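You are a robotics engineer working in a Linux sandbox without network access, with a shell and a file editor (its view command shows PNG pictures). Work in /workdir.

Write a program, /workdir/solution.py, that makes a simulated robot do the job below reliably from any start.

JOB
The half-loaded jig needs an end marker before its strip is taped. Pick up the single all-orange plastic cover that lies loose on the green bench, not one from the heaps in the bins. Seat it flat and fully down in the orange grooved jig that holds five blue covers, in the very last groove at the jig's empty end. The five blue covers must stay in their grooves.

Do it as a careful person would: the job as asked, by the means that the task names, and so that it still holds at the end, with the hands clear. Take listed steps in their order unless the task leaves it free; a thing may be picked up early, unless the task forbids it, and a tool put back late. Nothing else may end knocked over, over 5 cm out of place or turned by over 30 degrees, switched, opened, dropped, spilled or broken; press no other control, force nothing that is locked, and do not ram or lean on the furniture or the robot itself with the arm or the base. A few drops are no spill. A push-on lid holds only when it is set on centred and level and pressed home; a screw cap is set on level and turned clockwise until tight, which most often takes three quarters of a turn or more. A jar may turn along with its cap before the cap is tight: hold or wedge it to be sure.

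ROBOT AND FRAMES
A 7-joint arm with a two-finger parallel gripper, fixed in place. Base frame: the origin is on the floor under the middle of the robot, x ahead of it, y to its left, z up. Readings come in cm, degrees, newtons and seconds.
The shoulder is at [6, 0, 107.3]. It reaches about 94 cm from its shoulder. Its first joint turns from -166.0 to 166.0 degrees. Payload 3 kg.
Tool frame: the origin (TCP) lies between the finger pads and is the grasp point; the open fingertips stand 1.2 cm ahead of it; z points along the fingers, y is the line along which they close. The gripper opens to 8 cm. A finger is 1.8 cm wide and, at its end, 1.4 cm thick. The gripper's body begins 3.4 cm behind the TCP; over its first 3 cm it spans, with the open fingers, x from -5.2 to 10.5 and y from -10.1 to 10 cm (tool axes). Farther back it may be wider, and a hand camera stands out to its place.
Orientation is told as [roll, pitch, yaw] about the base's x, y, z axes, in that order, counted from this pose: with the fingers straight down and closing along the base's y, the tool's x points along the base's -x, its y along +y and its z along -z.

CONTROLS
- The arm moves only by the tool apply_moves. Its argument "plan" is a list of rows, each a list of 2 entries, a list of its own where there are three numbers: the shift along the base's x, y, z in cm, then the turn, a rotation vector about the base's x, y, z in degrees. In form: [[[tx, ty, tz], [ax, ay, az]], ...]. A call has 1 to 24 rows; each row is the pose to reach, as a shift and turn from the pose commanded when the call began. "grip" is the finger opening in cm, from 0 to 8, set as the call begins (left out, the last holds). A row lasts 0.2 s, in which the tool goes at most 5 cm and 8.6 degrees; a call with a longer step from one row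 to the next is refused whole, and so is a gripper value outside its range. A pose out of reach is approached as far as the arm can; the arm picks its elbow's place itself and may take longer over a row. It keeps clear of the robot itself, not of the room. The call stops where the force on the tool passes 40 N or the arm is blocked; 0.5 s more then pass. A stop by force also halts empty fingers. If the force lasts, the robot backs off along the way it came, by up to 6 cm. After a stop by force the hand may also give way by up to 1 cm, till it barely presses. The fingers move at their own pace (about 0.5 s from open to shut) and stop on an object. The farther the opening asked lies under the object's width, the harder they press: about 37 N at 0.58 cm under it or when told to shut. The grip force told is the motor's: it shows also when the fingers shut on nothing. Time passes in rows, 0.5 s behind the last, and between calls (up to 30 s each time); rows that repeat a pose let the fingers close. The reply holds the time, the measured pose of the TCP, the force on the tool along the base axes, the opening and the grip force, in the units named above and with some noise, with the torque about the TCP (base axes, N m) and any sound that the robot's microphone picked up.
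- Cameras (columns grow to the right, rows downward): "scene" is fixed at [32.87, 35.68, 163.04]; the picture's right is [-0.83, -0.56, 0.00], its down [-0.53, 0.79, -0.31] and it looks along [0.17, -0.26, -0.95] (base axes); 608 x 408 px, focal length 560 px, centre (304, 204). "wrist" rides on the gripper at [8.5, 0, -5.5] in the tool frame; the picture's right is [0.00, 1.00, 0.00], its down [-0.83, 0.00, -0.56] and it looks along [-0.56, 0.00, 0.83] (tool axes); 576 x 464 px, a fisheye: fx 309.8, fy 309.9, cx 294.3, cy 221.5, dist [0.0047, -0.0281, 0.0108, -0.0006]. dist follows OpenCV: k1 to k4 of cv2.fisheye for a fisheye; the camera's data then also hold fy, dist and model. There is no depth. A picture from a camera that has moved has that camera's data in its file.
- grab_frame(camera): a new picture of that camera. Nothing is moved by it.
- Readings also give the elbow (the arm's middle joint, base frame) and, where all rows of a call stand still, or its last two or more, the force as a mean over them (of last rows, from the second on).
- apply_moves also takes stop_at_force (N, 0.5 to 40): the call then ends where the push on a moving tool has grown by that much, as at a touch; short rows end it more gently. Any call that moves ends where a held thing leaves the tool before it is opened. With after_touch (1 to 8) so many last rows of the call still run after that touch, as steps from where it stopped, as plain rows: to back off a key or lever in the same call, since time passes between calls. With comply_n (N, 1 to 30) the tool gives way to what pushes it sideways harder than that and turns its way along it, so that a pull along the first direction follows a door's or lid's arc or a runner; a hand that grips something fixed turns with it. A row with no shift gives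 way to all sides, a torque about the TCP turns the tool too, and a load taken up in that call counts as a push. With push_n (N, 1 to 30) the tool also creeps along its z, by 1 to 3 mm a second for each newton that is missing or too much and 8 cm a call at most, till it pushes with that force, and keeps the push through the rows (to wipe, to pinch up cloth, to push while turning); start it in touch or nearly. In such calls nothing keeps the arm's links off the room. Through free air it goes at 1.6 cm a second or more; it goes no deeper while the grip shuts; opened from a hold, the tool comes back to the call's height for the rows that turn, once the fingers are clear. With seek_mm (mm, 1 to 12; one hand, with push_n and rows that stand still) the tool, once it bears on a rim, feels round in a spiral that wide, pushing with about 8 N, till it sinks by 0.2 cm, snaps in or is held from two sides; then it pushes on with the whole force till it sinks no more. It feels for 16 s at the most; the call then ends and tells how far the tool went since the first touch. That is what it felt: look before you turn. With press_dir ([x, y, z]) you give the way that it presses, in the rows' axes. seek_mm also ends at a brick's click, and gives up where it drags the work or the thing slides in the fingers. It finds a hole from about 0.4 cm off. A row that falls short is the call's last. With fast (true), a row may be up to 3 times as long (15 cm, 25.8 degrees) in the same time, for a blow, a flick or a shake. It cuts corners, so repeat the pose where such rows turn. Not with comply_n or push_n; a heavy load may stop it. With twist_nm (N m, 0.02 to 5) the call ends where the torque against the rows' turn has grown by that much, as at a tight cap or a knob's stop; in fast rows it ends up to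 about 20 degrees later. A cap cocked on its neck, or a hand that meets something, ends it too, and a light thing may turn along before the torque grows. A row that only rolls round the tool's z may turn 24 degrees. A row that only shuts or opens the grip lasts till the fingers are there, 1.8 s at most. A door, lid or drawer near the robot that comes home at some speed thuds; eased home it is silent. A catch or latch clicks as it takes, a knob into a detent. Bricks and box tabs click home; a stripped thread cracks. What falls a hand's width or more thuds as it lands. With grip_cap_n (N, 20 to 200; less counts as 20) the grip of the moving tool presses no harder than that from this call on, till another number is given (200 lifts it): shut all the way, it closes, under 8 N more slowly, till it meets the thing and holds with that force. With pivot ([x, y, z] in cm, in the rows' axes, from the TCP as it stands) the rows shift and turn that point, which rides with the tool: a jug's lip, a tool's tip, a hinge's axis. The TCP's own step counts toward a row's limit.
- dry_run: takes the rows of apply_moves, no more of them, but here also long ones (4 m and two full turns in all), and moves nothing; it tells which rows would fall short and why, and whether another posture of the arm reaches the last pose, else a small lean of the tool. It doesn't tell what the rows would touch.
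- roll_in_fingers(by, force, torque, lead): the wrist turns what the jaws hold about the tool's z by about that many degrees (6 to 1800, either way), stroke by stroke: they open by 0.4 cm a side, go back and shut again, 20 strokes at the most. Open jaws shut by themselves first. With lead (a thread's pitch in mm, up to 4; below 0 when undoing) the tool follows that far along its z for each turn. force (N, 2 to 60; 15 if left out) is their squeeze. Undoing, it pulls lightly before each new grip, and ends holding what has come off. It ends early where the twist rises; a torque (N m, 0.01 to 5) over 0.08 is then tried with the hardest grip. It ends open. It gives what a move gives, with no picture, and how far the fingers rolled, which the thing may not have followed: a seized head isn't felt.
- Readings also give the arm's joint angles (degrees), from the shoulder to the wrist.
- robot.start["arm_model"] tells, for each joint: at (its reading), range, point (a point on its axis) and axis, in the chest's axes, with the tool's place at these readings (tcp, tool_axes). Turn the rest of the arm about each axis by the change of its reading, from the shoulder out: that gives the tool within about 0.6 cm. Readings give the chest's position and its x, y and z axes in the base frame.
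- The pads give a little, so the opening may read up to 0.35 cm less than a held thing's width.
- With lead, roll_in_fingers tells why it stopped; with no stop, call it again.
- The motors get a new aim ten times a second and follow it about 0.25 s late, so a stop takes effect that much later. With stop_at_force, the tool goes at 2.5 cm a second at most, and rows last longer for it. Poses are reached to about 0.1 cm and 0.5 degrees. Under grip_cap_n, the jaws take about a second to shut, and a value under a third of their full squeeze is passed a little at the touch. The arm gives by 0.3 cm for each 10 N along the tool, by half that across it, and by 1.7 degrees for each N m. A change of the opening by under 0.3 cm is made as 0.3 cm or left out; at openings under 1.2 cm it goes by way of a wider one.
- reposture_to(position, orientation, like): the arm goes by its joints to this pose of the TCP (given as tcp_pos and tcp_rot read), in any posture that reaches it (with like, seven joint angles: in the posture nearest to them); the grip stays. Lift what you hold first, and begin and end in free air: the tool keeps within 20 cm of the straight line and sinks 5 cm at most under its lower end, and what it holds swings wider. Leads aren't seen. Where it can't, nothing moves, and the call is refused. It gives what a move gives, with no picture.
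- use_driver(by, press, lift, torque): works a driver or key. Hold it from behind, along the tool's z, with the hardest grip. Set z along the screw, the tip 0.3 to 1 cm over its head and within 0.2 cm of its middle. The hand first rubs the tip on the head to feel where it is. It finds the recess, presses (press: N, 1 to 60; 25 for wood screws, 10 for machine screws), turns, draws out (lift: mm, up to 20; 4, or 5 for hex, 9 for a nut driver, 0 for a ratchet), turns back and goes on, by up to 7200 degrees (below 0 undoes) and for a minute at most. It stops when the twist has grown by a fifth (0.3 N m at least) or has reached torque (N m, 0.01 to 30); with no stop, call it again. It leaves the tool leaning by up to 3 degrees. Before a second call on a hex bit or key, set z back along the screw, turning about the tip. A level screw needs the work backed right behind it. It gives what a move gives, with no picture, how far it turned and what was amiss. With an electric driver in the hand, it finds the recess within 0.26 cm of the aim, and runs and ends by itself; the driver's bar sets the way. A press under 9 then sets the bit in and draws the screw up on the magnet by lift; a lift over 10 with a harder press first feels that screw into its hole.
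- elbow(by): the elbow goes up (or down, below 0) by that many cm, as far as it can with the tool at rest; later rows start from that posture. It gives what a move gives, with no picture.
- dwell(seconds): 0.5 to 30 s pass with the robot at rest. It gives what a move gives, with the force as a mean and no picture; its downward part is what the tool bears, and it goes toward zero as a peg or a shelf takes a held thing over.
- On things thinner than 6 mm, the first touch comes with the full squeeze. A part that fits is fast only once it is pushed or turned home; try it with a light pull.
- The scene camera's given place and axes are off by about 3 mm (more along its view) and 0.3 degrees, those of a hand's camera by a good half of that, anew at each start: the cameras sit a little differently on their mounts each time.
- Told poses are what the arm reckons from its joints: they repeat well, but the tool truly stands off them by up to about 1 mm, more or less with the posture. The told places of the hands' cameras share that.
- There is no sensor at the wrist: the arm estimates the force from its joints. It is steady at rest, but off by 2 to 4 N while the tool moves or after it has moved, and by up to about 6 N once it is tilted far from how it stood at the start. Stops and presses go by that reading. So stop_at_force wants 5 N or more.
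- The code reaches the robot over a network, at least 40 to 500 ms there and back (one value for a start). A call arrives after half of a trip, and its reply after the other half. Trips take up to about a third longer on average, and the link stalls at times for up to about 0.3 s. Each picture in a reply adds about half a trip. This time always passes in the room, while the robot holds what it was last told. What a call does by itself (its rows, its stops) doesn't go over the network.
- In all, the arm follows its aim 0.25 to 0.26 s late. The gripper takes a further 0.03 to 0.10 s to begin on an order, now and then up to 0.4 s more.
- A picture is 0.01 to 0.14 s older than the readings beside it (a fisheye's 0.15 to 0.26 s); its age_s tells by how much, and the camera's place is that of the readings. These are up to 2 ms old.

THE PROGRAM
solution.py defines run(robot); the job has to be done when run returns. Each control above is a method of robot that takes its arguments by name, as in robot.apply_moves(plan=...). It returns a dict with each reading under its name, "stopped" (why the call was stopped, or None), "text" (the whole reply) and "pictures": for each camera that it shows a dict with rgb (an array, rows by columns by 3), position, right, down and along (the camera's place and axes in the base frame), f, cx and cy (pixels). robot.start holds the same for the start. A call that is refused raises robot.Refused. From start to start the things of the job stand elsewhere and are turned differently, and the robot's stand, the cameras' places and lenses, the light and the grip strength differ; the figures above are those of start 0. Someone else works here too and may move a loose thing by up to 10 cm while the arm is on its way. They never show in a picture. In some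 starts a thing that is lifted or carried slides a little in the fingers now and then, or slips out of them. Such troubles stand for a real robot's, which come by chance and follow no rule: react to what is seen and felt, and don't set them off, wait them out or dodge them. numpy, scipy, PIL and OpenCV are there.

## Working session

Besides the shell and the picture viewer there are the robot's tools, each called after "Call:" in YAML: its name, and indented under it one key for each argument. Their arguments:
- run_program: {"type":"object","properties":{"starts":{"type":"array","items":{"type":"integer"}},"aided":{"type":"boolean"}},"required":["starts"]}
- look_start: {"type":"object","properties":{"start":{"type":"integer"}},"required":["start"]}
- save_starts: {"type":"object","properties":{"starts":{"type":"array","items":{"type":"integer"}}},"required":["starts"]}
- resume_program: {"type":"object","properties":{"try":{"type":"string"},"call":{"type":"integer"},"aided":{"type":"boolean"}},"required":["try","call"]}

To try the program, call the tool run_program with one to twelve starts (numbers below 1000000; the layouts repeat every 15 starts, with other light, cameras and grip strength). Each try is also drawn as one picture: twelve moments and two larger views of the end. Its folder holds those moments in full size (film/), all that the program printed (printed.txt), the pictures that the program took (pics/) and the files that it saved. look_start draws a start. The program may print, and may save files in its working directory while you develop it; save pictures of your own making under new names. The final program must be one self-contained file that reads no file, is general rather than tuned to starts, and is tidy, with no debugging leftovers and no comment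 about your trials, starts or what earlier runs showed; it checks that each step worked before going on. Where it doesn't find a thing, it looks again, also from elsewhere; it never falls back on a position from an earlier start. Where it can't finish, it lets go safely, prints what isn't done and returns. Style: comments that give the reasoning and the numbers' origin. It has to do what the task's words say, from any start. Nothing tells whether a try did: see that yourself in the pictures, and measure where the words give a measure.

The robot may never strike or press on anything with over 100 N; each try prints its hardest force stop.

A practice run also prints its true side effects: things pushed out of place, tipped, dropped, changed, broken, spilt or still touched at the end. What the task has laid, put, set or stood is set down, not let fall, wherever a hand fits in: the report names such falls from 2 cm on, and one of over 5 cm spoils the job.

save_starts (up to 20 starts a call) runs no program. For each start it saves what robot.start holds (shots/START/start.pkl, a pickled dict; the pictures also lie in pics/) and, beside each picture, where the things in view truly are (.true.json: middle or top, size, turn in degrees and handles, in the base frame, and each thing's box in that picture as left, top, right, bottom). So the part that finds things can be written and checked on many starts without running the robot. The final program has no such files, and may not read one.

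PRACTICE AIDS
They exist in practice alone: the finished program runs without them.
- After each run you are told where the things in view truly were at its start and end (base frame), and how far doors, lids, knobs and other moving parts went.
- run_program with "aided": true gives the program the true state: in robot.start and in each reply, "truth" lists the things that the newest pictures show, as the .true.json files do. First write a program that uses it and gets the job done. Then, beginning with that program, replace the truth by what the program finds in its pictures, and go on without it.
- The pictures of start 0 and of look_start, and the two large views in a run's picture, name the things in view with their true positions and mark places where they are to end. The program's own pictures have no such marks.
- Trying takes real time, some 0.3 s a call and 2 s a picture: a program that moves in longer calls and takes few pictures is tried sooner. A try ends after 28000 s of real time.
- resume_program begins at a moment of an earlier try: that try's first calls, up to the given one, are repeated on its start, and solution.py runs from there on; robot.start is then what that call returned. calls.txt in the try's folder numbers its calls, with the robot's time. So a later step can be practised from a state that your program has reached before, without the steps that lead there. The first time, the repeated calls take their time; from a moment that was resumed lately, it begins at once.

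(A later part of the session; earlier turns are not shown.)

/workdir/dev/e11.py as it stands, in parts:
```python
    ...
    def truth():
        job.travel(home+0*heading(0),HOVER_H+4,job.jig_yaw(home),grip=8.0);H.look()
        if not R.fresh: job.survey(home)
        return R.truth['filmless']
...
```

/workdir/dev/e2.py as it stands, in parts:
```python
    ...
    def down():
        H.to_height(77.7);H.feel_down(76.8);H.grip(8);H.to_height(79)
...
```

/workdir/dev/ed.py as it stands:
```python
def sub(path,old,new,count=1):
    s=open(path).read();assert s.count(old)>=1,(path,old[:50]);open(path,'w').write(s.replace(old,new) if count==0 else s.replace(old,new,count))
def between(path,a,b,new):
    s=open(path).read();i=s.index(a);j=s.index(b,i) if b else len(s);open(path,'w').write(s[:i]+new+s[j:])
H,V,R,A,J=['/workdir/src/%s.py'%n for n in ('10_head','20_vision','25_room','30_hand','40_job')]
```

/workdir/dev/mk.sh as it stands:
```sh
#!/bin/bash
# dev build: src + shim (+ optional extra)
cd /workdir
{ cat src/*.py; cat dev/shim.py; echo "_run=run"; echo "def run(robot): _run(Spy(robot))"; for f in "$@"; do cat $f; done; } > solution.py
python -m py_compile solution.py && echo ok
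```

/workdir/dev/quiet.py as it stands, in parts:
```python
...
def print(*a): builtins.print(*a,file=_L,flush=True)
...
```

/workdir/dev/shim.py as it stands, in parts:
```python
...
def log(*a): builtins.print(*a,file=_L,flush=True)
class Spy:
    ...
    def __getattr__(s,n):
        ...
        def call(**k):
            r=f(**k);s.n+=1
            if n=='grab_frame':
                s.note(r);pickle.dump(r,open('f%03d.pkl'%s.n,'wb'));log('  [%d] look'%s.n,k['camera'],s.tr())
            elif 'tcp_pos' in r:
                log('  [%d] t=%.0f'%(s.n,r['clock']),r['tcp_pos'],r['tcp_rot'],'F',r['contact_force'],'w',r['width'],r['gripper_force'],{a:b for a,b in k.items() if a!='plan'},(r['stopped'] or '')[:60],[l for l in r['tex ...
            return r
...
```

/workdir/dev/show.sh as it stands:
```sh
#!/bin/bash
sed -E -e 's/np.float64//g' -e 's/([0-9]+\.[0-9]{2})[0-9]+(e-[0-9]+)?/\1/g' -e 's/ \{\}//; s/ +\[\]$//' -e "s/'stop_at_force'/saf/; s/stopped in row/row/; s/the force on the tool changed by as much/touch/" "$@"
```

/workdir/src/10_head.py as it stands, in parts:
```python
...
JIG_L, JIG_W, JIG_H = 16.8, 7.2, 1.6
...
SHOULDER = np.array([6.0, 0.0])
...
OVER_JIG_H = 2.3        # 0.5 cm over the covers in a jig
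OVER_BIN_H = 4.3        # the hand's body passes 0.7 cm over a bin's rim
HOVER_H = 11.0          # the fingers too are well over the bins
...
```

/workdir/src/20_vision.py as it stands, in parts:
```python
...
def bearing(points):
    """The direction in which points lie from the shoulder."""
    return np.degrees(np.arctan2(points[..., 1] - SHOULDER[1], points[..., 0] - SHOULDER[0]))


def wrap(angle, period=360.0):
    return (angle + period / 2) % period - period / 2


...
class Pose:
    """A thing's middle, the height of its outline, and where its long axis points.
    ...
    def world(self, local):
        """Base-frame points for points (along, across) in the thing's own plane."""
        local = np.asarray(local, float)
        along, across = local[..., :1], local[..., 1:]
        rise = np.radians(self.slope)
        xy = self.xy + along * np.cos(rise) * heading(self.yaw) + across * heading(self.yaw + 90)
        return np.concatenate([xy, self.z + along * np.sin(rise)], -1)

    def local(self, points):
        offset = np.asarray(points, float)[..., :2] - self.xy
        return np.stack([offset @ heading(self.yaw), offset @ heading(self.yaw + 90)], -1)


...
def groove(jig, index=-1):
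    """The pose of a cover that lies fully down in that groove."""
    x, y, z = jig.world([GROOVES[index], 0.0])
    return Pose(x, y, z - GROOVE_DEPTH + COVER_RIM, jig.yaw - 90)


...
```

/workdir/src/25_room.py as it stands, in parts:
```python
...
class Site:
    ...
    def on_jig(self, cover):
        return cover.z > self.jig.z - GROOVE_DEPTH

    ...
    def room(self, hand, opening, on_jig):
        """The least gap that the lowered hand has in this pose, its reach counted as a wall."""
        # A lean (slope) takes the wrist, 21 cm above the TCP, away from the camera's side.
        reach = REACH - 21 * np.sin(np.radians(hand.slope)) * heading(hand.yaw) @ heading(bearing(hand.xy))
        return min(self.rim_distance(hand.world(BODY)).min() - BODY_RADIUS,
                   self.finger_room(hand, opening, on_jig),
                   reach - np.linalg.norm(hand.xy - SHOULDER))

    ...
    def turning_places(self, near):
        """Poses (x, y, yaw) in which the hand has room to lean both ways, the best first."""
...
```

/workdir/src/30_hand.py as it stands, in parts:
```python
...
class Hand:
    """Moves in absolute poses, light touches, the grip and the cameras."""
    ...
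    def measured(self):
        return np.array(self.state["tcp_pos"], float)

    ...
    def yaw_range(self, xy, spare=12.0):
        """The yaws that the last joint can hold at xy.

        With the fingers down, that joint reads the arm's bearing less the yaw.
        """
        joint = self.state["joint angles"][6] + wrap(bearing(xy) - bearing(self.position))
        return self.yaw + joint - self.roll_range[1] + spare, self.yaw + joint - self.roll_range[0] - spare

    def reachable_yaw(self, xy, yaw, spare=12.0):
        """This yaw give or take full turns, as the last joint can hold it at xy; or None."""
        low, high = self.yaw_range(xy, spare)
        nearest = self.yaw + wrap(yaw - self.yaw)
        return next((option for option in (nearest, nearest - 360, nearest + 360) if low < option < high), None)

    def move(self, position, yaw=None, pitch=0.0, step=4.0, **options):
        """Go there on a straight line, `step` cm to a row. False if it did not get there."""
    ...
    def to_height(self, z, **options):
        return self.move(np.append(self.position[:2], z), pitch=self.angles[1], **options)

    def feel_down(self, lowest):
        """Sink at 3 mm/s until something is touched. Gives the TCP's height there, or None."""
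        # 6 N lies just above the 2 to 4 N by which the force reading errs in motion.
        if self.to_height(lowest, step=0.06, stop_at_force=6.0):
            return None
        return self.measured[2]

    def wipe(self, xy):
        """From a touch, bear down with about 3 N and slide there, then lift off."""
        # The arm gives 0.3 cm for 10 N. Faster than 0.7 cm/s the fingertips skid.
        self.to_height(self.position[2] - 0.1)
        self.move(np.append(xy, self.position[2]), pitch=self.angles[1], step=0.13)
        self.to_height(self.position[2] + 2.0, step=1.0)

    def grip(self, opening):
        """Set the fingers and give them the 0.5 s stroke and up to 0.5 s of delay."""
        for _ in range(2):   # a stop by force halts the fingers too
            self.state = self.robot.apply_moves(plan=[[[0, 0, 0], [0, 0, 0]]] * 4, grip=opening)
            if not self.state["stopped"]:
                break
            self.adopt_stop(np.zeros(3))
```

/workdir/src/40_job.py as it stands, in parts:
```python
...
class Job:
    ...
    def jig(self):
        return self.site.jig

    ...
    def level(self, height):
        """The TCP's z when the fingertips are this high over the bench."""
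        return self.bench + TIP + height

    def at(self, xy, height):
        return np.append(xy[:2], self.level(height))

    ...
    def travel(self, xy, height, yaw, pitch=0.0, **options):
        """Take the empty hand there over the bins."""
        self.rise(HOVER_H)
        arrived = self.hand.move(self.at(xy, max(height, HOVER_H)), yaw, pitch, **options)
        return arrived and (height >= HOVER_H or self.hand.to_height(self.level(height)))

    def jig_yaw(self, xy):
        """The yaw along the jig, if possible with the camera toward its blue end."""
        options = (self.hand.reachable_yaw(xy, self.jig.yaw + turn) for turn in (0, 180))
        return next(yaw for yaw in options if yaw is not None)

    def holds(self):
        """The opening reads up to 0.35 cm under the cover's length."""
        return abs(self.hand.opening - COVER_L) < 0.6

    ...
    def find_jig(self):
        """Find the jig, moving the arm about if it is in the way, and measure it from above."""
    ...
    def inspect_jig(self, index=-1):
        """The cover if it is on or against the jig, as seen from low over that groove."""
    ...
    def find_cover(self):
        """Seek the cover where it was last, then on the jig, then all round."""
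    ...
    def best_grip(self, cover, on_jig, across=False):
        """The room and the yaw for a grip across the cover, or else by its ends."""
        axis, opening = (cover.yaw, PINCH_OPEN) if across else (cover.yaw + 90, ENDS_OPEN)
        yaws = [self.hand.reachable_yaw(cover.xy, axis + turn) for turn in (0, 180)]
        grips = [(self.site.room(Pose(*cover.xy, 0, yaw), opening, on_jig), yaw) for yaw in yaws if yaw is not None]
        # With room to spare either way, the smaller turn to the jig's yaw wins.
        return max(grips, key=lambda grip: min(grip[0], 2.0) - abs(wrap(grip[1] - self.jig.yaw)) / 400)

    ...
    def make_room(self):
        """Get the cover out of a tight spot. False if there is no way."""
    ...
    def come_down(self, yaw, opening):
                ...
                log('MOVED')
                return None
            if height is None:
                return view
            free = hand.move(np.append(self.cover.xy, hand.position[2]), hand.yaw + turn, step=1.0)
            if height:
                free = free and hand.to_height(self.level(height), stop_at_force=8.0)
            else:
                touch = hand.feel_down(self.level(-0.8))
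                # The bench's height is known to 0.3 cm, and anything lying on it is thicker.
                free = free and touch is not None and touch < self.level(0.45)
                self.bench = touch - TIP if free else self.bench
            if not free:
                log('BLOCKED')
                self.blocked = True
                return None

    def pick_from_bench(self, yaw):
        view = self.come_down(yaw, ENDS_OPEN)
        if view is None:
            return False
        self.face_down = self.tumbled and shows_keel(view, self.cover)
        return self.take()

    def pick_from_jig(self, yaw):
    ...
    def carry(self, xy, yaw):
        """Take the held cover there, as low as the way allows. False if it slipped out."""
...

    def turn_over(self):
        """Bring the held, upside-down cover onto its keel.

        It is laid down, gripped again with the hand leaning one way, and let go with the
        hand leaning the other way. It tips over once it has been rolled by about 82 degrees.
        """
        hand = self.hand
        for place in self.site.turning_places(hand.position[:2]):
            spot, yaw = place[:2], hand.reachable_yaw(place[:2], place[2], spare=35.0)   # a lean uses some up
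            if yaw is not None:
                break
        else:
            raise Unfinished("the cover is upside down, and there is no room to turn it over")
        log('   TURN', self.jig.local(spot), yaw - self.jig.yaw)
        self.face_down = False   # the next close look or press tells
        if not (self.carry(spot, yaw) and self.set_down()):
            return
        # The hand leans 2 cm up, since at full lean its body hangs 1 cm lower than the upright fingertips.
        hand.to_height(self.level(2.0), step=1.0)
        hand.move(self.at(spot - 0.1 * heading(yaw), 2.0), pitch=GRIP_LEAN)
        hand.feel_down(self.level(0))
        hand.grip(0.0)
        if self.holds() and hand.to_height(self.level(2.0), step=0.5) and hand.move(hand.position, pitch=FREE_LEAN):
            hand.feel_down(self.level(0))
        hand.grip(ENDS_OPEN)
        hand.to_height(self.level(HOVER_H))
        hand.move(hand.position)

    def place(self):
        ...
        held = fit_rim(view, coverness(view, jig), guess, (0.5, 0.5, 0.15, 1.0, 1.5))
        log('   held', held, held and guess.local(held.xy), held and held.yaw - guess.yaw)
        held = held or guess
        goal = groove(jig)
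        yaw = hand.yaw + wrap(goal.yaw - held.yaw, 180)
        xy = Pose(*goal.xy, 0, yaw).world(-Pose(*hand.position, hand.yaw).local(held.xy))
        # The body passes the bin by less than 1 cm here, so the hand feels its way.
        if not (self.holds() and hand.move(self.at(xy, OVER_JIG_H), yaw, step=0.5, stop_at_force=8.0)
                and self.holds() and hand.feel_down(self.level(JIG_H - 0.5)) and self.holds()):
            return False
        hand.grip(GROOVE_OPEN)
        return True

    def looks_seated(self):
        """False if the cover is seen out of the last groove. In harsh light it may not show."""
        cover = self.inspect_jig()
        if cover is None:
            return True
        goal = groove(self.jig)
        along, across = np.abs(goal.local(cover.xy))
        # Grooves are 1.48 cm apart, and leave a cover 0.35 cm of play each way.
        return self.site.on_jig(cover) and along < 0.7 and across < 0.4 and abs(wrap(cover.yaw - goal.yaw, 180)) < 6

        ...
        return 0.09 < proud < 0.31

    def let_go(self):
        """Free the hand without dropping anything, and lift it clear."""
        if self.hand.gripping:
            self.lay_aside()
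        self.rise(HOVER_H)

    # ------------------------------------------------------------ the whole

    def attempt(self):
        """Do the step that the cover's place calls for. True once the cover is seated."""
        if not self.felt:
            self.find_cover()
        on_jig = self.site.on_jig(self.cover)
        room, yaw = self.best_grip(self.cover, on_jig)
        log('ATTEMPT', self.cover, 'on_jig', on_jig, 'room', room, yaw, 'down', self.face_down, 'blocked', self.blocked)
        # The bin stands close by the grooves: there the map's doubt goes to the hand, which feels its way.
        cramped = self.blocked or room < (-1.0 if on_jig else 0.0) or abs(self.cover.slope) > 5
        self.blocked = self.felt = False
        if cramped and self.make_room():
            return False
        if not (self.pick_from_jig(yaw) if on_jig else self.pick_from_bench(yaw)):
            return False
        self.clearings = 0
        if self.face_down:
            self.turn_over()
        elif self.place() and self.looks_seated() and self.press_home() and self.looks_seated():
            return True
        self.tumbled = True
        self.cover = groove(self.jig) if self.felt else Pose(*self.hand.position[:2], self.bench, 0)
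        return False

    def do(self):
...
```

```bash
cd /workdir/dev; cat > e.py <<'EOF'
from ed import *
between(A,'    def feel_down(self, lowest):','    def wipe(self','''    def feel_down(self, lowest):
        """Sink at 3 mm/s to a touch. Gives the TCP's height there, or None if there is none above `lowest`."""
        # 6 N lies just above the 2 to 4 N by which the force reading errs in motion.
        # The arm gives by 0.3 cm before it reads that much, so the aim lies deeper.
        touched = not self.to_height(lowest - 0.4, step=0.06, stop_at_force=6.0)
        return self.measured[2] if touched and self.measured[2] > lowest else None

''')
sub(J,'touch = hand.feel_down(self.level(-0.8))','touch = hand.feel_down(self.level(-0.5))')
sub(J,'hand.feel_down(self.level(JIG_H - 0.5)) and self.holds()','hand.feel_down(self.level(JIG_H - 0.3)) and self.holds()')
between(J,'    def looks_seated(self):','    def let_go(self):','''    # ------------------------------------------------------------ checking

    def in_last_groove(self, cover):
        goal = groove(self.jig)
        along, across = np.abs(goal.local(cover.xy))
        # Grooves are 1.48 cm apart, and leave a cover 0.35 cm of play each way.
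        return self.site.on_jig(cover) and along < 0.7 and across < 0.4 and abs(wrap(cover.yaw - goal.yaw, 180)) < 6

    def looks_seated(self):
        """False if the cover is seen out of the last groove. In harsh light it may not show."""
        cover = self.inspect_jig()
        return cover is None or self.in_last_groove(cover)

    def press_groove(self, index, yaw):
        """The TCP's z when the shut fingertips rest lightly on the middle of that groove; or None."""
        hand = self.hand
        hand.move(self.at(groove(self.jig, index).xy, OVER_BIN_H), yaw, grip=0.0)
        hand.to_height(self.level(OVER_JIG_H + 0.2), stop_at_force=8.0)
        touch = hand.feel_down(self.level(JIG_H - 0.3))
        hand.to_height(self.level(OVER_BIN_H), step=1.0)
        return touch

    def press_home(self):
        """Press the cover down, and compare with the ribs of a bare groove. True if it is fully down."""
        # Shut fingers can press at any yaw, so the body is turned away from the bin.
        spot = groove(self.jig).xy
        yaws = np.clip(self.hand.yaw + np.array([0, -20, 20]), *self.hand.yaw_range(spot))
        yaw = max(yaws, key=lambda yaw: self.site.room(Pose(*spot, 0, yaw), 0, True))
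        ribs, top = self.press_groove(-3, yaw), self.press_groove(-1, yaw)
        # Fully down, the cover stands 0.2 cm proud; riding on an end 0.35, upside down 0.45.
        proud = top - ribs if top and ribs else 0.0
        log('   PRESS', ribs and ribs - self.level(0), proud)
        self.felt, self.face_down = 0.31 <= proud < 0.65, 0.4 < proud < 0.65
        return 0.09 < proud < 0.31

''')
s=open(J).read();i=s.index('    def let_go(self):');j=s.index('    # ------------------------------------------------------------ the whole')
lg=s[i:j];s=s[:i]+s[j:];k=s.index('    def turn_over(self):');s=s[:k]+lg+s[k:];open(J,'w').write(s)
sub(J,'''            self.find_cover()
        on_jig''','''            self.find_cover()
            # One that slipped out at the last moment may be where it belongs.
            if self.in_last_groove(self.cover) and self.press_home() and self.looks_seated():
                return True
        on_jig''')
EOF
python e.py; cat > fd.py <<'EOF'
# dev: put the cover face down first; HIDE -> the job is not told that it tumbled
def run(robot):
    R=Spy(robot);job=Job(R);H=job.hand;rng=np.random.default_rng(2)
    job.find_jig();home=job.jig.world([18.5,5.0])[:2]
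    for _ in range(12):
        job.find_cover()
        if R.truth['filmless']['tilt']>90: break
        on=job.site.on_jig(job.cover);room,yaw=job.best_grip(job.cover,on)
        if room<0 and not on and job.make_room(): job.let_go();continue
        if (job.pick_from_jig(yaw) if on else job.pick_from_bench(yaw)) and job.carry(home,job.jig_yaw(home)):
            H.move(job.at(home,rng.uniform(3,4.5)),pitch=rng.uniform(40,55));H.grip(8)
        job.cover=Pose(*H.position[:2],76,0);job.let_go()
    log('INJECT facedown',R.truth['filmless']['tilt']);job.tumbled=False;job.face_down=False
    job.do();print('done')
EOF
cd ..; bash dev/mk.sh dev/fd.py
```

```text
ok
```

Call:
run_program:
  starts: [15,16,25,29]
  aided: true

```text
start 15: the program ran to its end; ended at 853 s after 512 calls; force stops 0; side effects: none; picture: runs/033_start15/film.png
truly, at the start (base frame, cm): filmless cover middle [64.4, 15.5, 76.2], turned 19.0 degrees; tenth groove of jig 2 top [47.5, 34.7, 77.3], turned 11.0 degrees; batch ticket pad middle [24.0, 55.2, 76.4], turned -48.0 degrees; batch ticket pad middle [33.2, 62.9, 76.4], turned -41.0 degrees; grooved jig number 2 middle [48.7, 28.2, 76.8], turned 11.0 degrees; plastic cover middle [49.0, 27.5, 77.6], turned 11.0 degrees; plastic cover middle [49.0, 26.0, 77.6], turned 11.0 degrees; plastic cover middle [49.5, 24.5, 77.6], turned 11.0 degrees; plastic cover middle [49.8, 23.1, 77.6], turned 11.0 degrees; plastic cover middle [58.3, 43.0, 81.9], turned 139.0 degrees; plastic cover middle [58.6, 46.0, 82.4], turned -14.0 degrees; rubber stamp middle [48.8, 67.2, 79.9], turned -45.0 degrees; plastic cover middle [50.0, 21.6, 77.6], turned 11.0 degrees; plastic cover middle [59.1, 47.3, 81.9], turned 79.0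 degrees
truly, at the end (base frame, cm): filmless cover middle [47.4, 34.7, 77.6], turned -169.0 degrees; tenth groove of jig 2 top [47.4, 34.7, 77.3], turned 11.0 degrees; plastic cover middle [49.0, 27.5, 77.6], turned 11.0 degrees; plastic cover middle [64.0, 38.4, 84.2], turned -37.0 degrees; plastic cover middle [49.0, 26.0, 77.6], turned 11.0 degrees; plastic cover middle [61.7, 38.2, 82.2], turned 142.0 degrees; plastic cover middle [62.1, 39.0, 82.6], turned 92.0 degrees; plastic cover middle [49.5, 24.5, 77.6], turned 11.0 degrees; plastic cover middle [58.3, 43.0, 81.9], turned 139.0 degrees; grooved jig number 2 middle [48.7, 28.2, 76.8], turned 11.0 degrees; plastic cover middle [63.8, 40.0, 83.7], turned -140.0 degrees; plastic cover middle [63.8, 39.3, 83.2], turned -111.0 degrees; plastic cover middle [49.7, 23.1, 77.6], turned 11.0 degrees; plastic cover middle [50.0, 21.6, 77.6], turned 11.0 degrees; plastic cover middle [64.5, 37.2, 81.9], turned -141.0 degrees; plastic cover middle [58.6, 46.0, 82.4], turned -14.0 degrees
done

start 16: the program crashed; ended at 154 s after 103 calls; force stops 0; side effects: reject cover is still touched; picture: runs/033_start16/film.png
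truly, at the start (base frame, cm): filmless cover middle [41.1, 65.8, 76.2], turned 140.0 degrees; tenth groove of jig 2 top [19.1, 68.1, 77.3], turned 55.0 degrees; plastic cover middle [30.1, 60.7, 77.6], turned 55.0 degrees; plastic cover middle [28.9, 61.5, 77.6], turned 55.0 degrees; plastic cover middle [27.7, 62.3, 77.6], turned 55.0 degrees; plastic cover middle [26.3, 63.0, 77.6], turned 55.0 degrees; plastic cover middle [25.3, 64.1, 77.6], turned 55.0 degrees; grooved jig number 2 middle [24.6, 64.3, 76.8], turned 55.0 degrees; plastic cover middle [26.7, 80.6, 82.2], turned -173.0 degrees; plastic cover middle [28.1, 82.4, 84.2], turned 8.0 degrees; plastic cover middle [26.3, 81.5, 82.6], turned 137.0 degrees; plastic cover middle [20.8, 81.6, 81.9], turned -176.0 degrees; plastic cover middle [27.4, 82.9, 83.2], turned -66.0 degrees; plastic cover middle [26.8, 83.4, 83.7], turned -95.0 degrees; plastic cover middle [29.3, 81.9, 81.9], turned -96.0 degrees
truly, at the end (base frame, cm): filmless cover middle [7.2, 70.4, 77.4], turned 56.0 degrees; tenth groove of jig 2 top [19.1, 68.1, 77.3], turned 55.0 degrees; plastic cover middle [20.8, 81.6, 81.9], turned -176.0 degrees; grooved jig number 2 middle [24.6, 64.3, 76.8], turned 55.0 degrees; plastic cover middle [18.9, 84.0, 82.4], turned 31.0 degrees; plastic cover middle [25.3, 64.1, 77.6], turned 55.0 degrees; batch ticket pad middle [-12.0, 66.0, 76.4], turned -3.0 degrees; batch ticket pad middle [-11.0, 78.0, 76.4], turned 4.0 degrees; plastic cover middle [26.3, 63.0, 77.6], turned 55.0 degrees; plastic cover middle [27.7, 62.3, 77.6], turned 55.0 degrees; plastic cover middle [26.7, 80.6, 82.2], turned -173.0 degrees; plastic cover middle [26.3, 81.5, 82.6], turned 137.0 degrees; plastic cover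 middle [28.9, 61.5, 77.6], turned 55.0 degrees; rubber stamp middle [-3.0, 92.0, 79.9], turned 0.0 degrees; plastic cover middle [26.8, 83.4, 83.7], turned -95.0 degrees; plastic cover middle [30.1, 60.7, 77.6], turned 55.0 degrees
Traceback (most recent call last):
  File "solution.py", line 1258, in run
    if (job.pick_from_jig(yaw) if on else job.pick_from_bench(yaw)) and job.carry(home,job.jig_yaw(home)):
                                                                        ~~~~~~~~~^^^^^^^^^^^^^^^^^^^^^^^^
  File "solution.py", line 1045, in carry
    return hand.follow(np.column_stack([rows[:, :2], self.level(heights), upright, rows[:, 2]])) and hand.gripping
           ~~~~~~~~~~~^^^^^^^^^^^^^^^^^^^^^^^^^^^^^^^^^^^^^^^^^^^^^^^^^^^^^^^^^^^^^^^^^^^^^^^^^^
  File "solution.py", line 708, in follow
    self.state = self.robot.apply_moves(plan=plan, **options)
                 ~~~~~~~~~~~~~~~~~~~~~~^^^^^^^^^^^^^^^^^^^^^^
  File "solution.py", line 1240, in call
    r=f(**k);s.n+=1
Refused: row 1 steps farther than a row can; nothing moved

start 25: the program ran to its end; ended at 348 s after 183 calls; force stops 0; side effects: none; picture: runs/033_start25/film.png
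truly, at the start (base frame, cm): filmless cover middle [36.8, 62.3, 76.2], turned -179.0 degrees; tenth groove of jig 2 top [14.1, 63.1, 77.3], turned 55.0 degrees; batch ticket pad middle [-17.0, 61.0, 76.4], turned -3.0 degrees; batch ticket pad middle [-16.0, 73.0, 76.4], turned 4.0 degrees
truly, at the end (base frame, cm): filmless cover middle [14.1, 63.3, 77.6], turned -125.0 degrees; tenth groove of jig 2 top [14.1, 63.1, 77.3], turned 55.0 degrees; plastic cover middle [20.3, 59.1, 77.6], turned 56.0 degrees; plastic cover middle [23.1, 77.4, 84.2], turned 8.0 degrees; plastic cover middle [21.3, 58.0, 77.6], turned 56.0 degrees; plastic cover middle [21.7, 75.6, 82.2], turned -173.0 degrees; plastic cover middle [21.3, 76.5, 82.6], turned 137.0 degrees; plastic cover middle [22.6, 57.3, 77.6], turned 55.0 degrees; grooved jig number 2 middle [19.5, 59.4, 76.8], turned 55.0 degrees; plastic cover middle [15.8, 76.6, 81.9], turned -176.0 degrees; plastic cover middle [21.8, 78.4, 83.7], turned -95.0 degrees; plastic cover middle [23.9, 56.5, 77.6], turned 55.0 degrees; plastic cover middle [22.4, 77.9, 83.2], turned -66.0 degrees; plastic cover middle [25.1, 55.7, 77.6], turned 55.0 degrees; plastic cover middle [24.3, 76.9, 81.9], turned -96.0 degrees; plastic cover middle [20.7, 78.8, 82.4], turned 148.0 degrees
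done

start 29: the program ran to its end; ended at 422 s after 251 calls; force stops 1, the hardest at 40 N; side effects: none; picture: runs/033_start29/film.png
truly, at the start (base frame, cm): filmless cover middle [38.5, 58.0, 76.2], turned 33.0 degrees; tenth groove of jig 2 top [19.1, 63.1, 77.3], turned 55.0 degrees; plastic cover middle [30.1, 55.7, 77.6], turned 55.0 degrees; plastic cover middle [28.9, 56.5, 77.6], turned 55.0 degrees; plastic cover middle [27.7, 57.3, 77.6], turned 55.0 degrees; plastic cover middle [26.3, 58.0, 77.6], turned 55.0 degrees; plastic cover middle [25.3, 59.1, 77.6], turned 55.0 degrees; grooved jig number 2 middle [24.6, 59.3, 76.8], turned 55.0 degrees; plastic cover middle [26.7, 75.6, 82.2], turned -173.0 degrees; plastic cover middle [26.3, 76.5, 82.6], turned 137.0 degrees; plastic cover middle [28.1, 77.4, 84.2], turned 8.0 degrees; plastic cover middle [29.3, 76.9, 81.9], turned -96.0 degrees; plastic cover middle [27.4, 77.9, 83.2], turned -66.0 degrees; plastic cover middle [26.8, 78.4, 83.7], turned -95.0 degrees; plastic cover middle [30.2, 78.3, 82.9], turned -128.0 degrees; plastic cover middle [29.3, 78.8, 82.5], turned -159.0 degrees
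truly, at the end (base frame, cm): filmless cover middle [19.1, 63.1, 77.6], turned -124.0 degrees; tenth groove of jig 2 top [19.1, 63.1, 77.3], turned 55.0 degrees; plastic cover middle [25.3, 59.1, 77.6], turned 55.0 degrees; plastic cover middle [28.1, 77.4, 84.2], turned 8.0 degrees; plastic cover middle [26.3, 58.0, 77.6], turned 55.0 degrees; plastic cover middle [26.7, 75.6, 82.2], turned -173.0 degrees; plastic cover middle [26.3, 76.5, 82.6], turned 137.0 degrees; plastic cover middle [27.7, 57.3, 77.6], turned 55.0 degrees; grooved jig number 2 middle [24.6, 59.4, 76.8], turned 55.0 degrees; plastic cover middle [20.8, 76.6, 81.9], turned -176.0 degrees; plastic cover middle [26.8, 78.4, 83.7], turned -95.0 degrees; plastic cover middle [28.9, 56.5, 77.6], turned 55.0 degrees; plastic cover middle [27.4, 77.9, 83.2], turned -66.0 degrees; plastic cover middle [30.1, 55.7, 77.6], turned 55.0 degrees; plastic cover middle [29.3, 76.9, 81.9], turned -96.0 degrees; plastic cover middle [25.7, 78.8, 82.4], turned 148.0 degrees
done
```

```bash
cd /workdir; python dev/sum.py runs/033_start{15,25,29} | sed -E 's/ROUTE \[[^;]*//g' | cut -c1-220; bash dev/show.sh runs/033_start16/log.txt | tail -8 | cut -c1-170; bash dev/show.sh runs/033_start29/log.txt | grep -B4 -A3 "passed its" | cut -c1-170
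```

```text
== runs/033_start15
 ; [23] t=32 [43.8 41.8 78.9 stopped in row 6: the held thing left the tool; the commande [] ; DRAG [0. 3.] ; 
INJECT facedown 180 ;
[105] 41.1 43.6 76.2 -170.1 0.0  room 1.0 99.9 | T [41.0 43.5 76.2] y10 t180 rel-4.79.9 ; ; PRESS 1.59 0.47 ;
[127] 47.5 34.8 77.7 10.5 0.0 ON room 1.0 100.5 down | T [47.4 35.1 77.8] y14 t165 rel-0.00.4 ; TURN [14.6 9.7] -137.3 ; ; [144] t=220 [33.2 38.7 78.2
[148] 33.2 37.9 76.4 124.0 0.0  room 7.0 34.0 | Told [47.4 35.1 77.8] y14 t165 rel-0.00.4 ; TURN [13.7 10.2] -137.6 ; ; [163] t=248 [36.4 37.7 78.1 stopped in
[167] 36.7 36.7 76.4 75.5 0.0  room 6.6 165.5 | T [36.6 36.6 76.2] y-104 t180 rel-10.33.9 ; TURN [18.3 9.0] 60.1 ; ;
[202] 38.0 44.0 76.5 72.2 0.0  room 5.5 162.2 | T [37.8 44.0 76.2] y-108 t180 rel-7.711.0 ; ; [217] t=343 [48.0 32.0 79.6 stopped in row 14: the held 
[224] 46.9 33.1 77.8 12.0 0.0 ON room 2.4 102.0 | T [46.7 33.0 77.8] y-168 t179 rel-1.1-1.5 ; ; PRESS 1.61 0.42 ;
[240] 47.5 34.8 77.7 10.5 0.0 ON room 1.0 100.5 down | T [47.4 34.9 77.7] y-170 t166 rel-0.10.2 ; TURN [18.7 10.0] 61.1 ; ; [257] t=415 [38.5 41.5 78.
[261] 40.5 39.6 76.5 -156.4 0.0  room 3.4 113.6 | T [40.2 39.6 76.2] y-156 t180 rel-6.26.2 ; TURN [18.3 9.3] 60.4 ; ;
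[296] 37.6 44.1 76.4 72.0 0.0  room 5.7 162.0 | T [37.5 44.1 76.2] y-108 t180 rel-8.011.1 ; ; PRESS 1.59 0.45 ;
[319] 47.5 34.8 77.7 10.5 0.0 ON room 1.0 100.5 down | T [47.3 34.9 77.7] y-169 t166 rel-0.20.2 ; TURN [18.7 10.0] 61.1 ; ;
[355] 36.9 44.1 76.5 73.3 0.0  room 6.3 163.3 | T [36.7 44.1 76.2] y-107 t180 rel-8.711.3 ; ; [370] t=618 [47.0 32.8 79.5 stopped in row 13: the held 
[377] 46.6 34.0 77.8 24.0 0.0 ON room 1.5 114.0 | T [46.5 34.0 77.8] y-154 t180 rel-1.0-0.5 ; ; PRESS 1.59 0.45 ;
[393] 47.5 34.8 77.7 10.6 0.0 ON room 1.0 100.6 down | T [47.5 34.9 77.7] y-169 t166 rel0.10.2 ; TURN [18.7 10.0] 61.1 ; ;
[430] 36.8 44.1 76.5 74.3 0.0  room 6.2 164.3 | Told [47.5 34.9 77.7] y-169 t166 rel0.10.2 ; ; [445] t=755 [44.8 34.6 79.6 stopped in row 11: the held
[453] 37.4 37.4 76.5 120.0 0.0  room 3.2 30.0 | T [37.2 37.4 76.2] y-59 t0 rel-9.54.6 ; ; [468] t=789 [43.4 33.0 79.5 stopped in row 8: the held thing left th
[472] 41.4 32.3 76.5 93.8 0.0  room 1.5 183.8 | T [41.2 32.3 76.2] y-86 t0 rel-6.5-1.2 ; ; PRESS 1.57 0.23
done
== runs/033_start25
 ; ;
INJECT facedown 180 ;
[57] 3.6 64.6 76.4 54.9 0.0  room 1.1 144.9 | T [3.4 64.5 76.2] y-125 t180 rel-5.09.6 ; ; PRESS 1.63 0.43 ;
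[80] 14.3 63.1 77.8 55.4 0.0 ON room 0.4 145.4 down | T [13.9 63.3 77.7] y-125 t166 rel0.00.3 ; TURN [16.5 10.4] 70.1 ; ;
[111] -2.1 61.4 76.4 135.0 0.0  room 6.5 225.0 | T [-2.4 61.3 76.2] y-45 t180 rel-10.912.5 ; TURN [17.6 13.4] 27.8 ; ;
[143] -1.6 58.3 76.4 81.0 0.0  room 10.3 171.0 | T [-1.8 58.3 76.2] y-99 t0 rel-13.110.3 ; ; PRESS 1.60 0.21
done
== runs/033_start29
 ; [23] t=37 [11.2 65.5 79.5 stopped in row 7: the held thing left the tool; the commande [] ; DRAG [-3. 0.] ; 
INJECT facedown 180 ;
[133] 8.9 64.1 76.3 46.3 0.0  room 2.4 136.3 | T [8.7 64.2 76.2] y46 t180 rel-5.19.2 ; ; PRESS 1.60 0.46 ;
[156] 19.3 63.0 77.8 55.3 0.0 ON room 1.0 145.3 down | T [18.9 63.4 77.7] y57 t166 rel0.10.3 ; TURN [14.5 11.5] 19.4 ; ; [173] t=287 [6.3 58.0 79.5 stopped in
[177] 8.8 58.9 76.4 -164.4 0.0  room 1.7 105.6 | T [8.5 59.0 76.2] y-165 t180 rel-9.46.3 ; TURN [16.4 11.8] 21.0 ; ;
[210] 5.0 58.9 76.4 64.9 0.0  room 7.9 154.9 | T [4.8 59.0 76.2] y-115 t0 rel-11.69.4 ; ; PRESS 1.59 0.23
done
   cover Pose(x=(7.14), y=(70.69), z=(76.33), yaw=(55.90), slope=(-4.98))
  [98] t=148 [7.18, 70.37, 77.64] [0.0, -9.1, 146.0] F [-0.8, -0.7, -1.5] w 7.56 0.0
  [99] t=150 [7.21, 70.39, 77.35] [0.0, -9.1, 146.0] F [-0.9, -1.4, -0.2] w 7.56 0.1 {saf: 6.0} row 8: touch a
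  [100] look wrist T [7.2, 70.4, 76.2] y56 t0 z[76.0, 76.5] rel(-4.9,11.1)
   cover Pose(x=(7.26), y=(70.65), z=(76.37), yaw=(55.90), slope=(-3.85))
  [101] t=152 [7.2, 70.39, 77.35] [0.0, -9.1, 146.0] F [-0.9, -1.0, -0.4] w 6.07 20.7 {'grip': 0.0}
   ROUTE [1.0, 1.0, 1.0]
  [102] t=154 [7.18, 70.37, 78.32] [0.0, -9.1, 146.0] F [-0.5, -0.4, -2.4] w 6.07 20.4
  [70] t=123 [7.46, 65.34, 77.23] [0.2, 0.0, 140.3] F [0.7, -0.2, 0.9] w 7.62 0.1 {saf: 6.0}
  [71] t=125 [7.49, 65.37, 77.21] [0.0, 0.0, 140.2] F [0.7, -0.2, 0.1] w 7.58 0.1 {saf: 6.0} row 6: touch a
  [72] look wrist T [7.2, 65.4, 76.2] y50 t0 z[76.0, 76.5] rel(-4.9,11.1)
   cover Pose(x=(7.32), y=(65.38), z=(76.42), yaw=(50.30), slope=(-3.34))
  [73] t=126 [7.48, 65.42, 77.23] [0.1, 0.0, 140.2] F [0.4, -1.2, -0.1] w 7.42 0.0 {'grip': 0.0} row 1: the force on the tool passed its limit at
  [74] t=128 [7.5, 65.42, 77.23] [0.0, 0.0, 140.2] F [-0.5, 0.1, -2.0] w 6.05 34.7 {'grip': 0.0}
   ROUTE [1.0, 1.0, 1.0]
  [75] t=130 [7.51, 65.39, 78.2] [0.0, 0.0, 140.2] F [0.6, -1.4, -1.5] w 6.05 35.2
```

```bash
cd /workdir; grep -E "^  \[[0-9]+\] t" runs/033_start16/log.txt | bash dev/show.sh | awk '/\[7[6-9]\]|\[8[0-9]\]/' | cut -c1-170; grep -h -o "the held thing left.*" runs/033_start16/*.txt | sort | uniq -c | head; bash dev/show.sh runs/033_start15/log.txt | awk '/\[18[0-9]\]/{p=1} /\[203\]/{p=0} p' | grep -v "look scene" | sed -E 's/ z\[[^]]*\]//' | cut -c1-150
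```

```text
  [77] t=117 [7.46, 70.61, 78.19] [0.0, 0.2, 143.0] F [-2.4, 0.3, -1.4] w 7.56 0.1
  [78] t=121 [7.45, 70.58, 77.25] [0.0, 0.2, 143.0] F [-0.6, 0.9, -0.7] w 7.56 0.1 {saf: 6.0}
  [79] t=123 [7.46, 70.59, 77.23] [0.0, 0.1, 143.0] F [-0.9, 0.3, -0.3] w 7.58 0.3 {saf: 6.0} row 8: touch a
  [81] t=125 [7.44, 70.54, 77.24] [0.0, 0.0, 143.0] F [-1.1, 1.0, -0.7] w 6.07 20.8 {'grip': 0.0}
  [82] t=127 [7.45, 70.51, 78.23] [0.0, 0.0, 143.0] F [-0.4, 0.9, -1.9] w 6.07 21.0
  [83] t=128 [6.59, 70.98, 78.2] [0.0, 0.0, 144.8] F [1.0, 0.2, -0.8] w 6.07 21.2
  [84] t=130 [6.61, 70.8, 80.57] [-0.2, 41.6, 145.0] F [-1.3, 0.7, -1.0] w 6.07 21.1
  [85] t=132 [6.62, 70.81, 80.6] [-0.2, 41.6, 145.0] F [-1.4, 1.0, -1.0] w 7.96 0.0 {'grip': 8}
  [86] t=133 [6.57, 70.77, 87.68] [-0.2, 41.6, 145.0] F [-1.1, 0.9, -1.8] w 7.96 0.0
  [87] t=136 [6.64, 70.78, 101.72] [-0.1, -9.3, 145.3] F [-2.1, 0.5, -2.6] w 7.96 0.0 {'grip': 8.0}
      1 the held thing left the tool; the command []
  [180] t=273 [36.49, 36.61, 77.29] [0.0, -0.2, 165.8] F [0.7, 0.2, 0.4] w 6.06 20.9 {'grip': 0.0}
   TURN [18.28  9.03] 60.14
   ROUTE [1.0, 1.0, 1.0, 1.0, 1.0, 1.0, 1.0]
  [181] t=275 [36.48, 36.62, 78.24] [0.0, -0.2, 165.8] F [-0.3, 0.3, -0.7] w 6.06 21.1
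  [182] t=277 [36.5, 44.62, 78.28] [0.0, 0.5, 160.7] F [0.5, -2.1, 0.5] w 6.06 20.8
  [183] t=281 [36.46, 44.61, 77.27] [0.0, 0.4, 160.7] F [0.2, -1.2, 1.2] w 6.06 21.0 {saf: 6.0}
  [184] t=283 [36.46, 44.61, 77.27] [0.0, 0.4, 160.7] F [0.4, -1.0, 1.3] w 6.06 21.2 {saf: 6.0} row 4: touch a
  [185] t=284 [36.47, 44.62, 77.39] [0.0, 0.4, 160.7] F [0.4, -1.0, 0.2] w 6.06 20.5
  [186] t=285 [36.47, 44.62, 77.39] [0.0, 0.4, 160.7] F [0.5, -0.9, 0.2] w 7.56 0.2 {'grip': 7.6}
  [187] t=286 [36.45, 44.6, 79.3] [0.0, 0.4, 160.7] F [-0.7, -0.9, -0.8] w 7.56 0.1
  [188] t=288 [36.57, 44.57, 79.3] [0.0, -34.0, 160.6] F [0.0, -1.1, -2.5] w 7.56 0.0
  [189] t=293 [36.55, 44.59, 78.06] [0.0, -33.9, 160.6] F [-0.7, -0.5, -1.1] w 7.56 0.0 {saf: 6.0}
  [190] t=296 [36.56, 44.58, 77.55] [0.0, -33.9, 160.6] F [-1.3, -1.5, 0.0] w 7.56 0.1 {saf: 6.0} row 13: touch
  [191] t=298 [36.55, 44.59, 77.56] [0.1, -34.3, 160.6] F [-1.2, -1.4, -0.5] w 6.07 21.5 {'grip': 0.0}
  [192] t=299 [36.63, 44.55, 79.31] [0.1, -34.3, 160.6] F [0.6, -0.1, -2.2] w 6.07 21.6
  [193] t=302 [36.57, 44.47, 79.34] [-0.3, 17.0, 160.6] F [0.6, -0.8, 0.5] w 6.07 20.8
  [194] t=306 [36.59, 44.45, 78.06] [-0.3, 16.8, 160.6] F [-0.4, -0.3, 1.3] w 6.07 21.1 {saf: 6.0}
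  [195] t=310 [36.59, 44.41, 77.5] [-0.3, 16.8, 160.6] F [-0.5, -1.0, 2.4] w 6.07 21.0 {saf: 6.0} row 16: touch
  [196] t=312 [36.59, 44.42, 77.5] [-0.3, 16.8, 160.6] F [-0.2, -1.0, 1.1] w 7.57 0.1 {'grip': 7.6}
  [197] t=313 [36.64, 44.3, 84.64] [-0.3, 16.8, 160.6] F [-0.1, -1.2, -0.7] w 7.57 0.0
  [198] t=314 [36.62, 44.35, 84.71] [0.4, 0.1, 160.5] F [1.3, -0.6, 0.2] w 7.57 0.1
  [199] t=315 [36.57, 44.34, 88.33] [0.3, -0.1, 160.5] F [0.7, -1.2, -0.7] w 7.57 0.0
  [200] t=318 [36.56, 44.32, 102.34] [0.1, -0.3, 100.4] F [-0.3, -1.9, -1.3] w 7.97 0.0 {'grip': 8.0}
  [201] look wrist T [37.8, 44.0, 76.2] y-108 t180 rel(-7.7,11.0)
ATTEMPT Pose(x=(37.99), y=(44.04), z=(76.46), yaw=(72.23), slope=0.0) on_jig False room 5.46 162.23 down False blocked False
```

```bash
cd /workdir; cat > dev/e12.py <<'EOF'
def run(robot):
    H=Hand.__new__(Hand);s=robot.start
    log(s['tcp_pos'],s['tcp_rot'],s['joint angles'],s.get('arm_model',{}).get('range'))
    p0=np.array(s['tcp_pos']);R0=Rotation.from_euler('xyz',s['tcp_rot'],degrees=True)
    def dry(xy,yaw):
        poses=[(*xy,79.3,0,p,yaw) for p in (0,-34,0,30,60)]
        plan=[[(np.array(p[:3])-p0).tolist(),(Rotation.from_euler('xyz',p[3:],degrees=True)*R0.inv()).as_rotvec(degrees=True).tolist()] for p in poses]
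        return robot.dry_run(plan=plan)
    r=dry((36.5,44.6),160.7);log(r)
    r=dry((36.5,44.6),130);log(r)
    for turn in (-120,-105,-90,-75,60,75,90,105,120):
        log(turn,dry((36.5,44.6),55.6+turn)['text'][:330])
EOF
bash dev/mk.sh dev/e12.py
```

```text
ok
```

Call:
resume_program:
  try: "033_start15"
  call: 180
  aided: true

```text
start 15: the program ran to its end; ended at 274 s after 11 calls; force stops 0; side effects: reject cover is still touched; picture: runs/034_start15/film.png
truly, at the start (base frame, cm): filmless cover middle [64.4, 15.5, 76.2], turned 19.0 degrees; tenth groove of jig 2 top [47.5, 34.7, 77.3], turned 11.0 degrees; batch ticket pad middle [24.0, 55.2, 76.4], turned -48.0 degrees; batch ticket pad middle [33.2, 62.9, 76.4], turned -41.0 degrees; grooved jig number 2 middle [48.7, 28.2, 76.8], turned 11.0 degrees; plastic cover middle [49.0, 27.5, 77.6], turned 11.0 degrees; plastic cover middle [49.0, 26.0, 77.6], turned 11.0 degrees; plastic cover middle [49.5, 24.5, 77.6], turned 11.0 degrees; plastic cover middle [49.8, 23.1, 77.6], turned 11.0 degrees; plastic cover middle [58.3, 43.0, 81.9], turned 139.0 degrees; plastic cover middle [58.6, 46.0, 82.4], turned -14.0 degrees; rubber stamp middle [48.8, 67.2, 79.9], turned -45.0 degrees; plastic cover middle [50.0, 21.6, 77.6], turned 11.0 degrees; plastic cover middle [59.1, 47.3, 81.9], turned 79.0 degrees
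truly, at the end (base frame, cm): filmless cover middle [36.5, 36.6, 76.4], turned -104.0 degrees; tenth groove of jig 2 top [47.5, 34.7, 77.3], turned 11.0 degrees; grooved jig number 2 middle [48.7, 28.2, 76.8], turned 11.0 degrees; plastic cover middle [49.0, 27.5, 77.6], turned 11.0 degrees; plastic cover middle [49.0, 26.0, 77.6], turned 11.0 degrees; plastic cover middle [49.5, 24.5, 77.6], turned 11.0 degrees; plastic cover middle [49.8, 23.1, 77.6], turned 11.0 degrees; plastic cover middle [50.0, 21.6, 77.6], turned 11.0 degrees; batch ticket pad middle [24.0, 55.2, 76.4], turned -48.0 degrees; plastic cover middle [58.3, 43.0, 81.9], turned 139.0 degrees; plastic cover middle [58.6, 46.0, 82.4], turned -14.0 degrees; plastic cover middle [59.1, 47.3, 81.9], turned 79.0 degrees; plastic cover middle [61.7, 38.2, 82.2], turned 142.0 degrees; plastic cover middle [62.1, 39.0, 82.6], turned 92.0 degrees; batch ticket pad middle [33.2, 62.9, 76.4], turned -41.0 degrees; plastic cover middle [63.3, 41.1, 82.4], turned 103.0 degrees
```

```bash
cd /workdir; cat runs/034_start15/log.txt | cut -c1-1300
```

```text
[36.5, 36.6, 77.26] [0.0, -0.2, 165.8] [158.1, -58.2, -115.6, 132.9, -79.6, 51.0, -66.0] [[-164.0, 164.0], [-99.0, 99.0], [-164.0, 164.0], [6.0, 174.0], [-164.0, 164.0], [-33.0, 179.0], [-209.0, 119.0]]
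{'stopped': None, 'text': 'would fall short: row 4, 5 (row 4: joint 1, 2 at its end (1 is at the shoulder); short by 0.1 cm and 14.0 degrees; another posture of the arm reaches the last pose)', 'would fall short': 'row 4, 5 (row 4: joint 1, 2 at its end (1 is at the shoulder); short by 0.1 cm and 14.0 degrees; another posture of the arm reaches the last pose)', 'truth': [{'name': 'filmless cover', 'centre': [36.5, 36.6, 76.4], 'size': [6.2, 1.3, 0.5], 'yaw': -104.0, 'tilt': 176, 'foot_top_z': [76.0, 76.9]}, {'name': 'tenth groove of jig 2', 'top': [47.5, 34.7, 77.3], 'size': [6.9, 1.5], 'yaw': 11.0}, {'name': 'grooved jig number 2', 'centre': [48.7, 28.2, 76.8], 'size': [7.2, 16.8, 1.6], 'yaw': 11.0, 'tilt': 0, 'foot_top_z': [76.0, 77.6]}, {'name': 'plastic cover', 'centre': [49.0, 27.5, 77.6], 'size': [6.2, 1.3, 0.5], 'yaw': 11.0, 'tilt': 0, 'foot_top_z': [77.3, 77.8]}, {'name': 'plastic cover', 'centre': [49.0, 26.0, 77.6], 'size': [6.2, 1.3, 0.5], 'yaw': 11.0, 'tilt': 0, 'foot_top_z': [77.3, 77.8]}, {'name': 'plastic cover', 'centre': [49.5, 24.5, 77.6], 'size': [6.2, 1.3, 0.5], 'yaw': 11.0, 'tilt': 0, 'foot_top_z': [77.3, 77.8]}, {'name': 'plastic cover', 'centre': [49.8, 23.1, 77.6], 'size': [6.2, 1.3, 0.5], 'yaw': 11.0, 'tilt': 0, 'foot_top_z': [77.3, 77.8]}, {'name': 'plas
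{'stopped': None, 'text': 'would fall short: row 4, 5 (row 4: joint 1, 2 at its end (1 is at the shoulder); short by 0.1 cm and 22.0 degrees; another posture of the arm reaches the last pose)', 'would fall short': 'row 4, 5 (row 4: joint 1, 2 at its end (1 is at the shoulder); short by 0.1 cm and 22.0 degrees; another posture of the arm reaches the last pose)', 'truth': [{'name': 'filmless cover', 'centre': [36.5, 36.6, 76.4], 'size': [6.2, 1.3, 0.5], 'yaw': -104.0, 'tilt': 176, 'foot_top_z': [76.0, 76.9]}, {'name': 'tenth groove of jig 2', 'top': [47.5, 34.7, 77.3], 'size': [6.9, 1.5], 'yaw': 11.0}, {'name': 'grooved jig number 2', 'centre': [48.7, 28.2, 76.8], 'size': [7.2, 16.8, 1.6], 'yaw': 11.0, 'tilt': 0, 'foot_top_z': [76.0, 77.6]}, {'name': 'plastic cover', 'centre': [49.0, 27.5, 77.6], 'size': [6.2, 1.3, 0.5], 'yaw': 11.0, 'tilt': 0, 'foot_top_z': [77.3, 77.8]}, {'name': 'plastic cover', 'centre': [49.0, 26.0, 77.6], 'size': [6.2, 1.3, 0.5], 'yaw': 11.0, 'tilt': 0, 'foot_top_z': [77.3, 77.8]}, {'name': 'plastic cover', 'centre': [49.5, 24.5, 77.6], 'size': [6.2, 1.3, 0.5], 'yaw': 11.0, 'tilt': 0, 'foot_top_z': [77.3, 77.8]}, {'name': 'plastic cover', 'centre': [49.8, 23.1, 77.6], 'size': [6.2, 1.3, 0.5], 'yaw': 11.0, 'tilt': 0, 'foot_top_z': [77.3, 77.8]}, {'name': 'plas
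-120 would fall short: row 2, 3, 5 (row 2: joint 1, 2 at its end (1 is at the shoulder); short by 0.1 cm and 32.0 degrees; another posture of the arm reaches the last pose)
-105 would fall short: row 2, 3, 4, 5 (row 2: joint 1, 2 at its end (1 is at the shoulder); short by 0.2 cm and 31.0 degrees; another posture of the arm reaches the last pose)
-90 would fall short: row 1, 2, 3, 4, 5 (row 1: joint 1, 7 at its end (1 is at the shoulder); short by 0.7 cm and 14.0 degrees; another posture of the arm reaches the last pose)
-75 would fall short: row 1, 2, 3, 4, 5 (row 1: joint 7 at its end (1 is at the shoulder); short by 1.4 cm and 30.0 degrees; another posture of the arm reaches the last pose)
60 would fall short: row 4, 5 (row 4: joint 1, 2 at its end (1 is at the shoulder); short by 0.2 cm and 23.0 degrees; another posture of the arm reaches the last pose)
75 would fall short: row 4, 5 (row 4: joint 1, 2 at its end (1 is at the shoulder); short by 0.1 cm and 22.0 degrees; another posture of the arm reaches the last pose)
90 would fall short: row 4, 5 (row 4: joint 1, 2 at its end (1 is at the shoulder); short by 0.1 cm and 19.0 degrees; another posture of the arm reaches the last pose)
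105 would fall short: row 4, 5 (row 4: joint 1, 2 at its end (1 is at the shoulder); short by 0.1 cm and 14.0 degrees; another posture of the arm reaches the last pose)
120 would fall short: row 5 (row 5: joint 1, 2 at its end (1 is at the shoulder); short by 0.1 cm and 29.0 degrees; another posture of the arm reaches the last pose)
```

```bash
cd /workdir; sed -i "s/r\['width'\],r\['gripper_force'\],{a:b/r['width'],r['gripper_force'],'J',[round(a) for a in r['joint angles']],{a:b/" dev/shim.py; cat > dev/e12.py <<'EOF'
def run(robot):
    R=Spy(robot);job=Job(R);H=job.hand
    job.find_jig();job.find_cover();room,yaw=job.best_grip(job.cover,False)
    job.travel(groove(job.jig).xy,HOVER_H,job.jig_yaw(job.jig.xy))
    s=H.state;p0=H.position;R0=Rotation.from_euler('xyz',H.angles,degrees=True)
    def dry(xy,yaw):
        poses=[(*((xy+p0[:2])/2),79.3,0,0,(yaw+H.yaw)/2)]+[(*xy,79.3,0,p,yaw) for p in (0,-34,0,30,60)]
        plan=[[(np.array(p[:3])-p0).tolist(),(Rotation.from_euler('xyz',p[3:],degrees=True)*R0.inv()).as_rotvec(degrees=True).tolist()] for p in poses]
        return robot.dry_run(plan=plan)
    P=job.site.turning_places(p0[:2]);log(len(P))
    for k,p in enumerate(P[:400:10]):
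        y=H.reachable_yaw(p[:2],p[2],spare=35.0)
        if y is None: log(k,'noyaw');continue
        r=dry(p[:2],y)
        if k<2: log({a:b for a,b in r.items() if a!='truth'})
        log(k,p[:2].round(),round(np.linalg.norm(p[:2]-SHOULDER)),round(p[2]-bearing(p[:2])),str(r['would fall short'])[:60])
EOF
bash dev/mk.sh dev/e12.py
```

```text
ok
```

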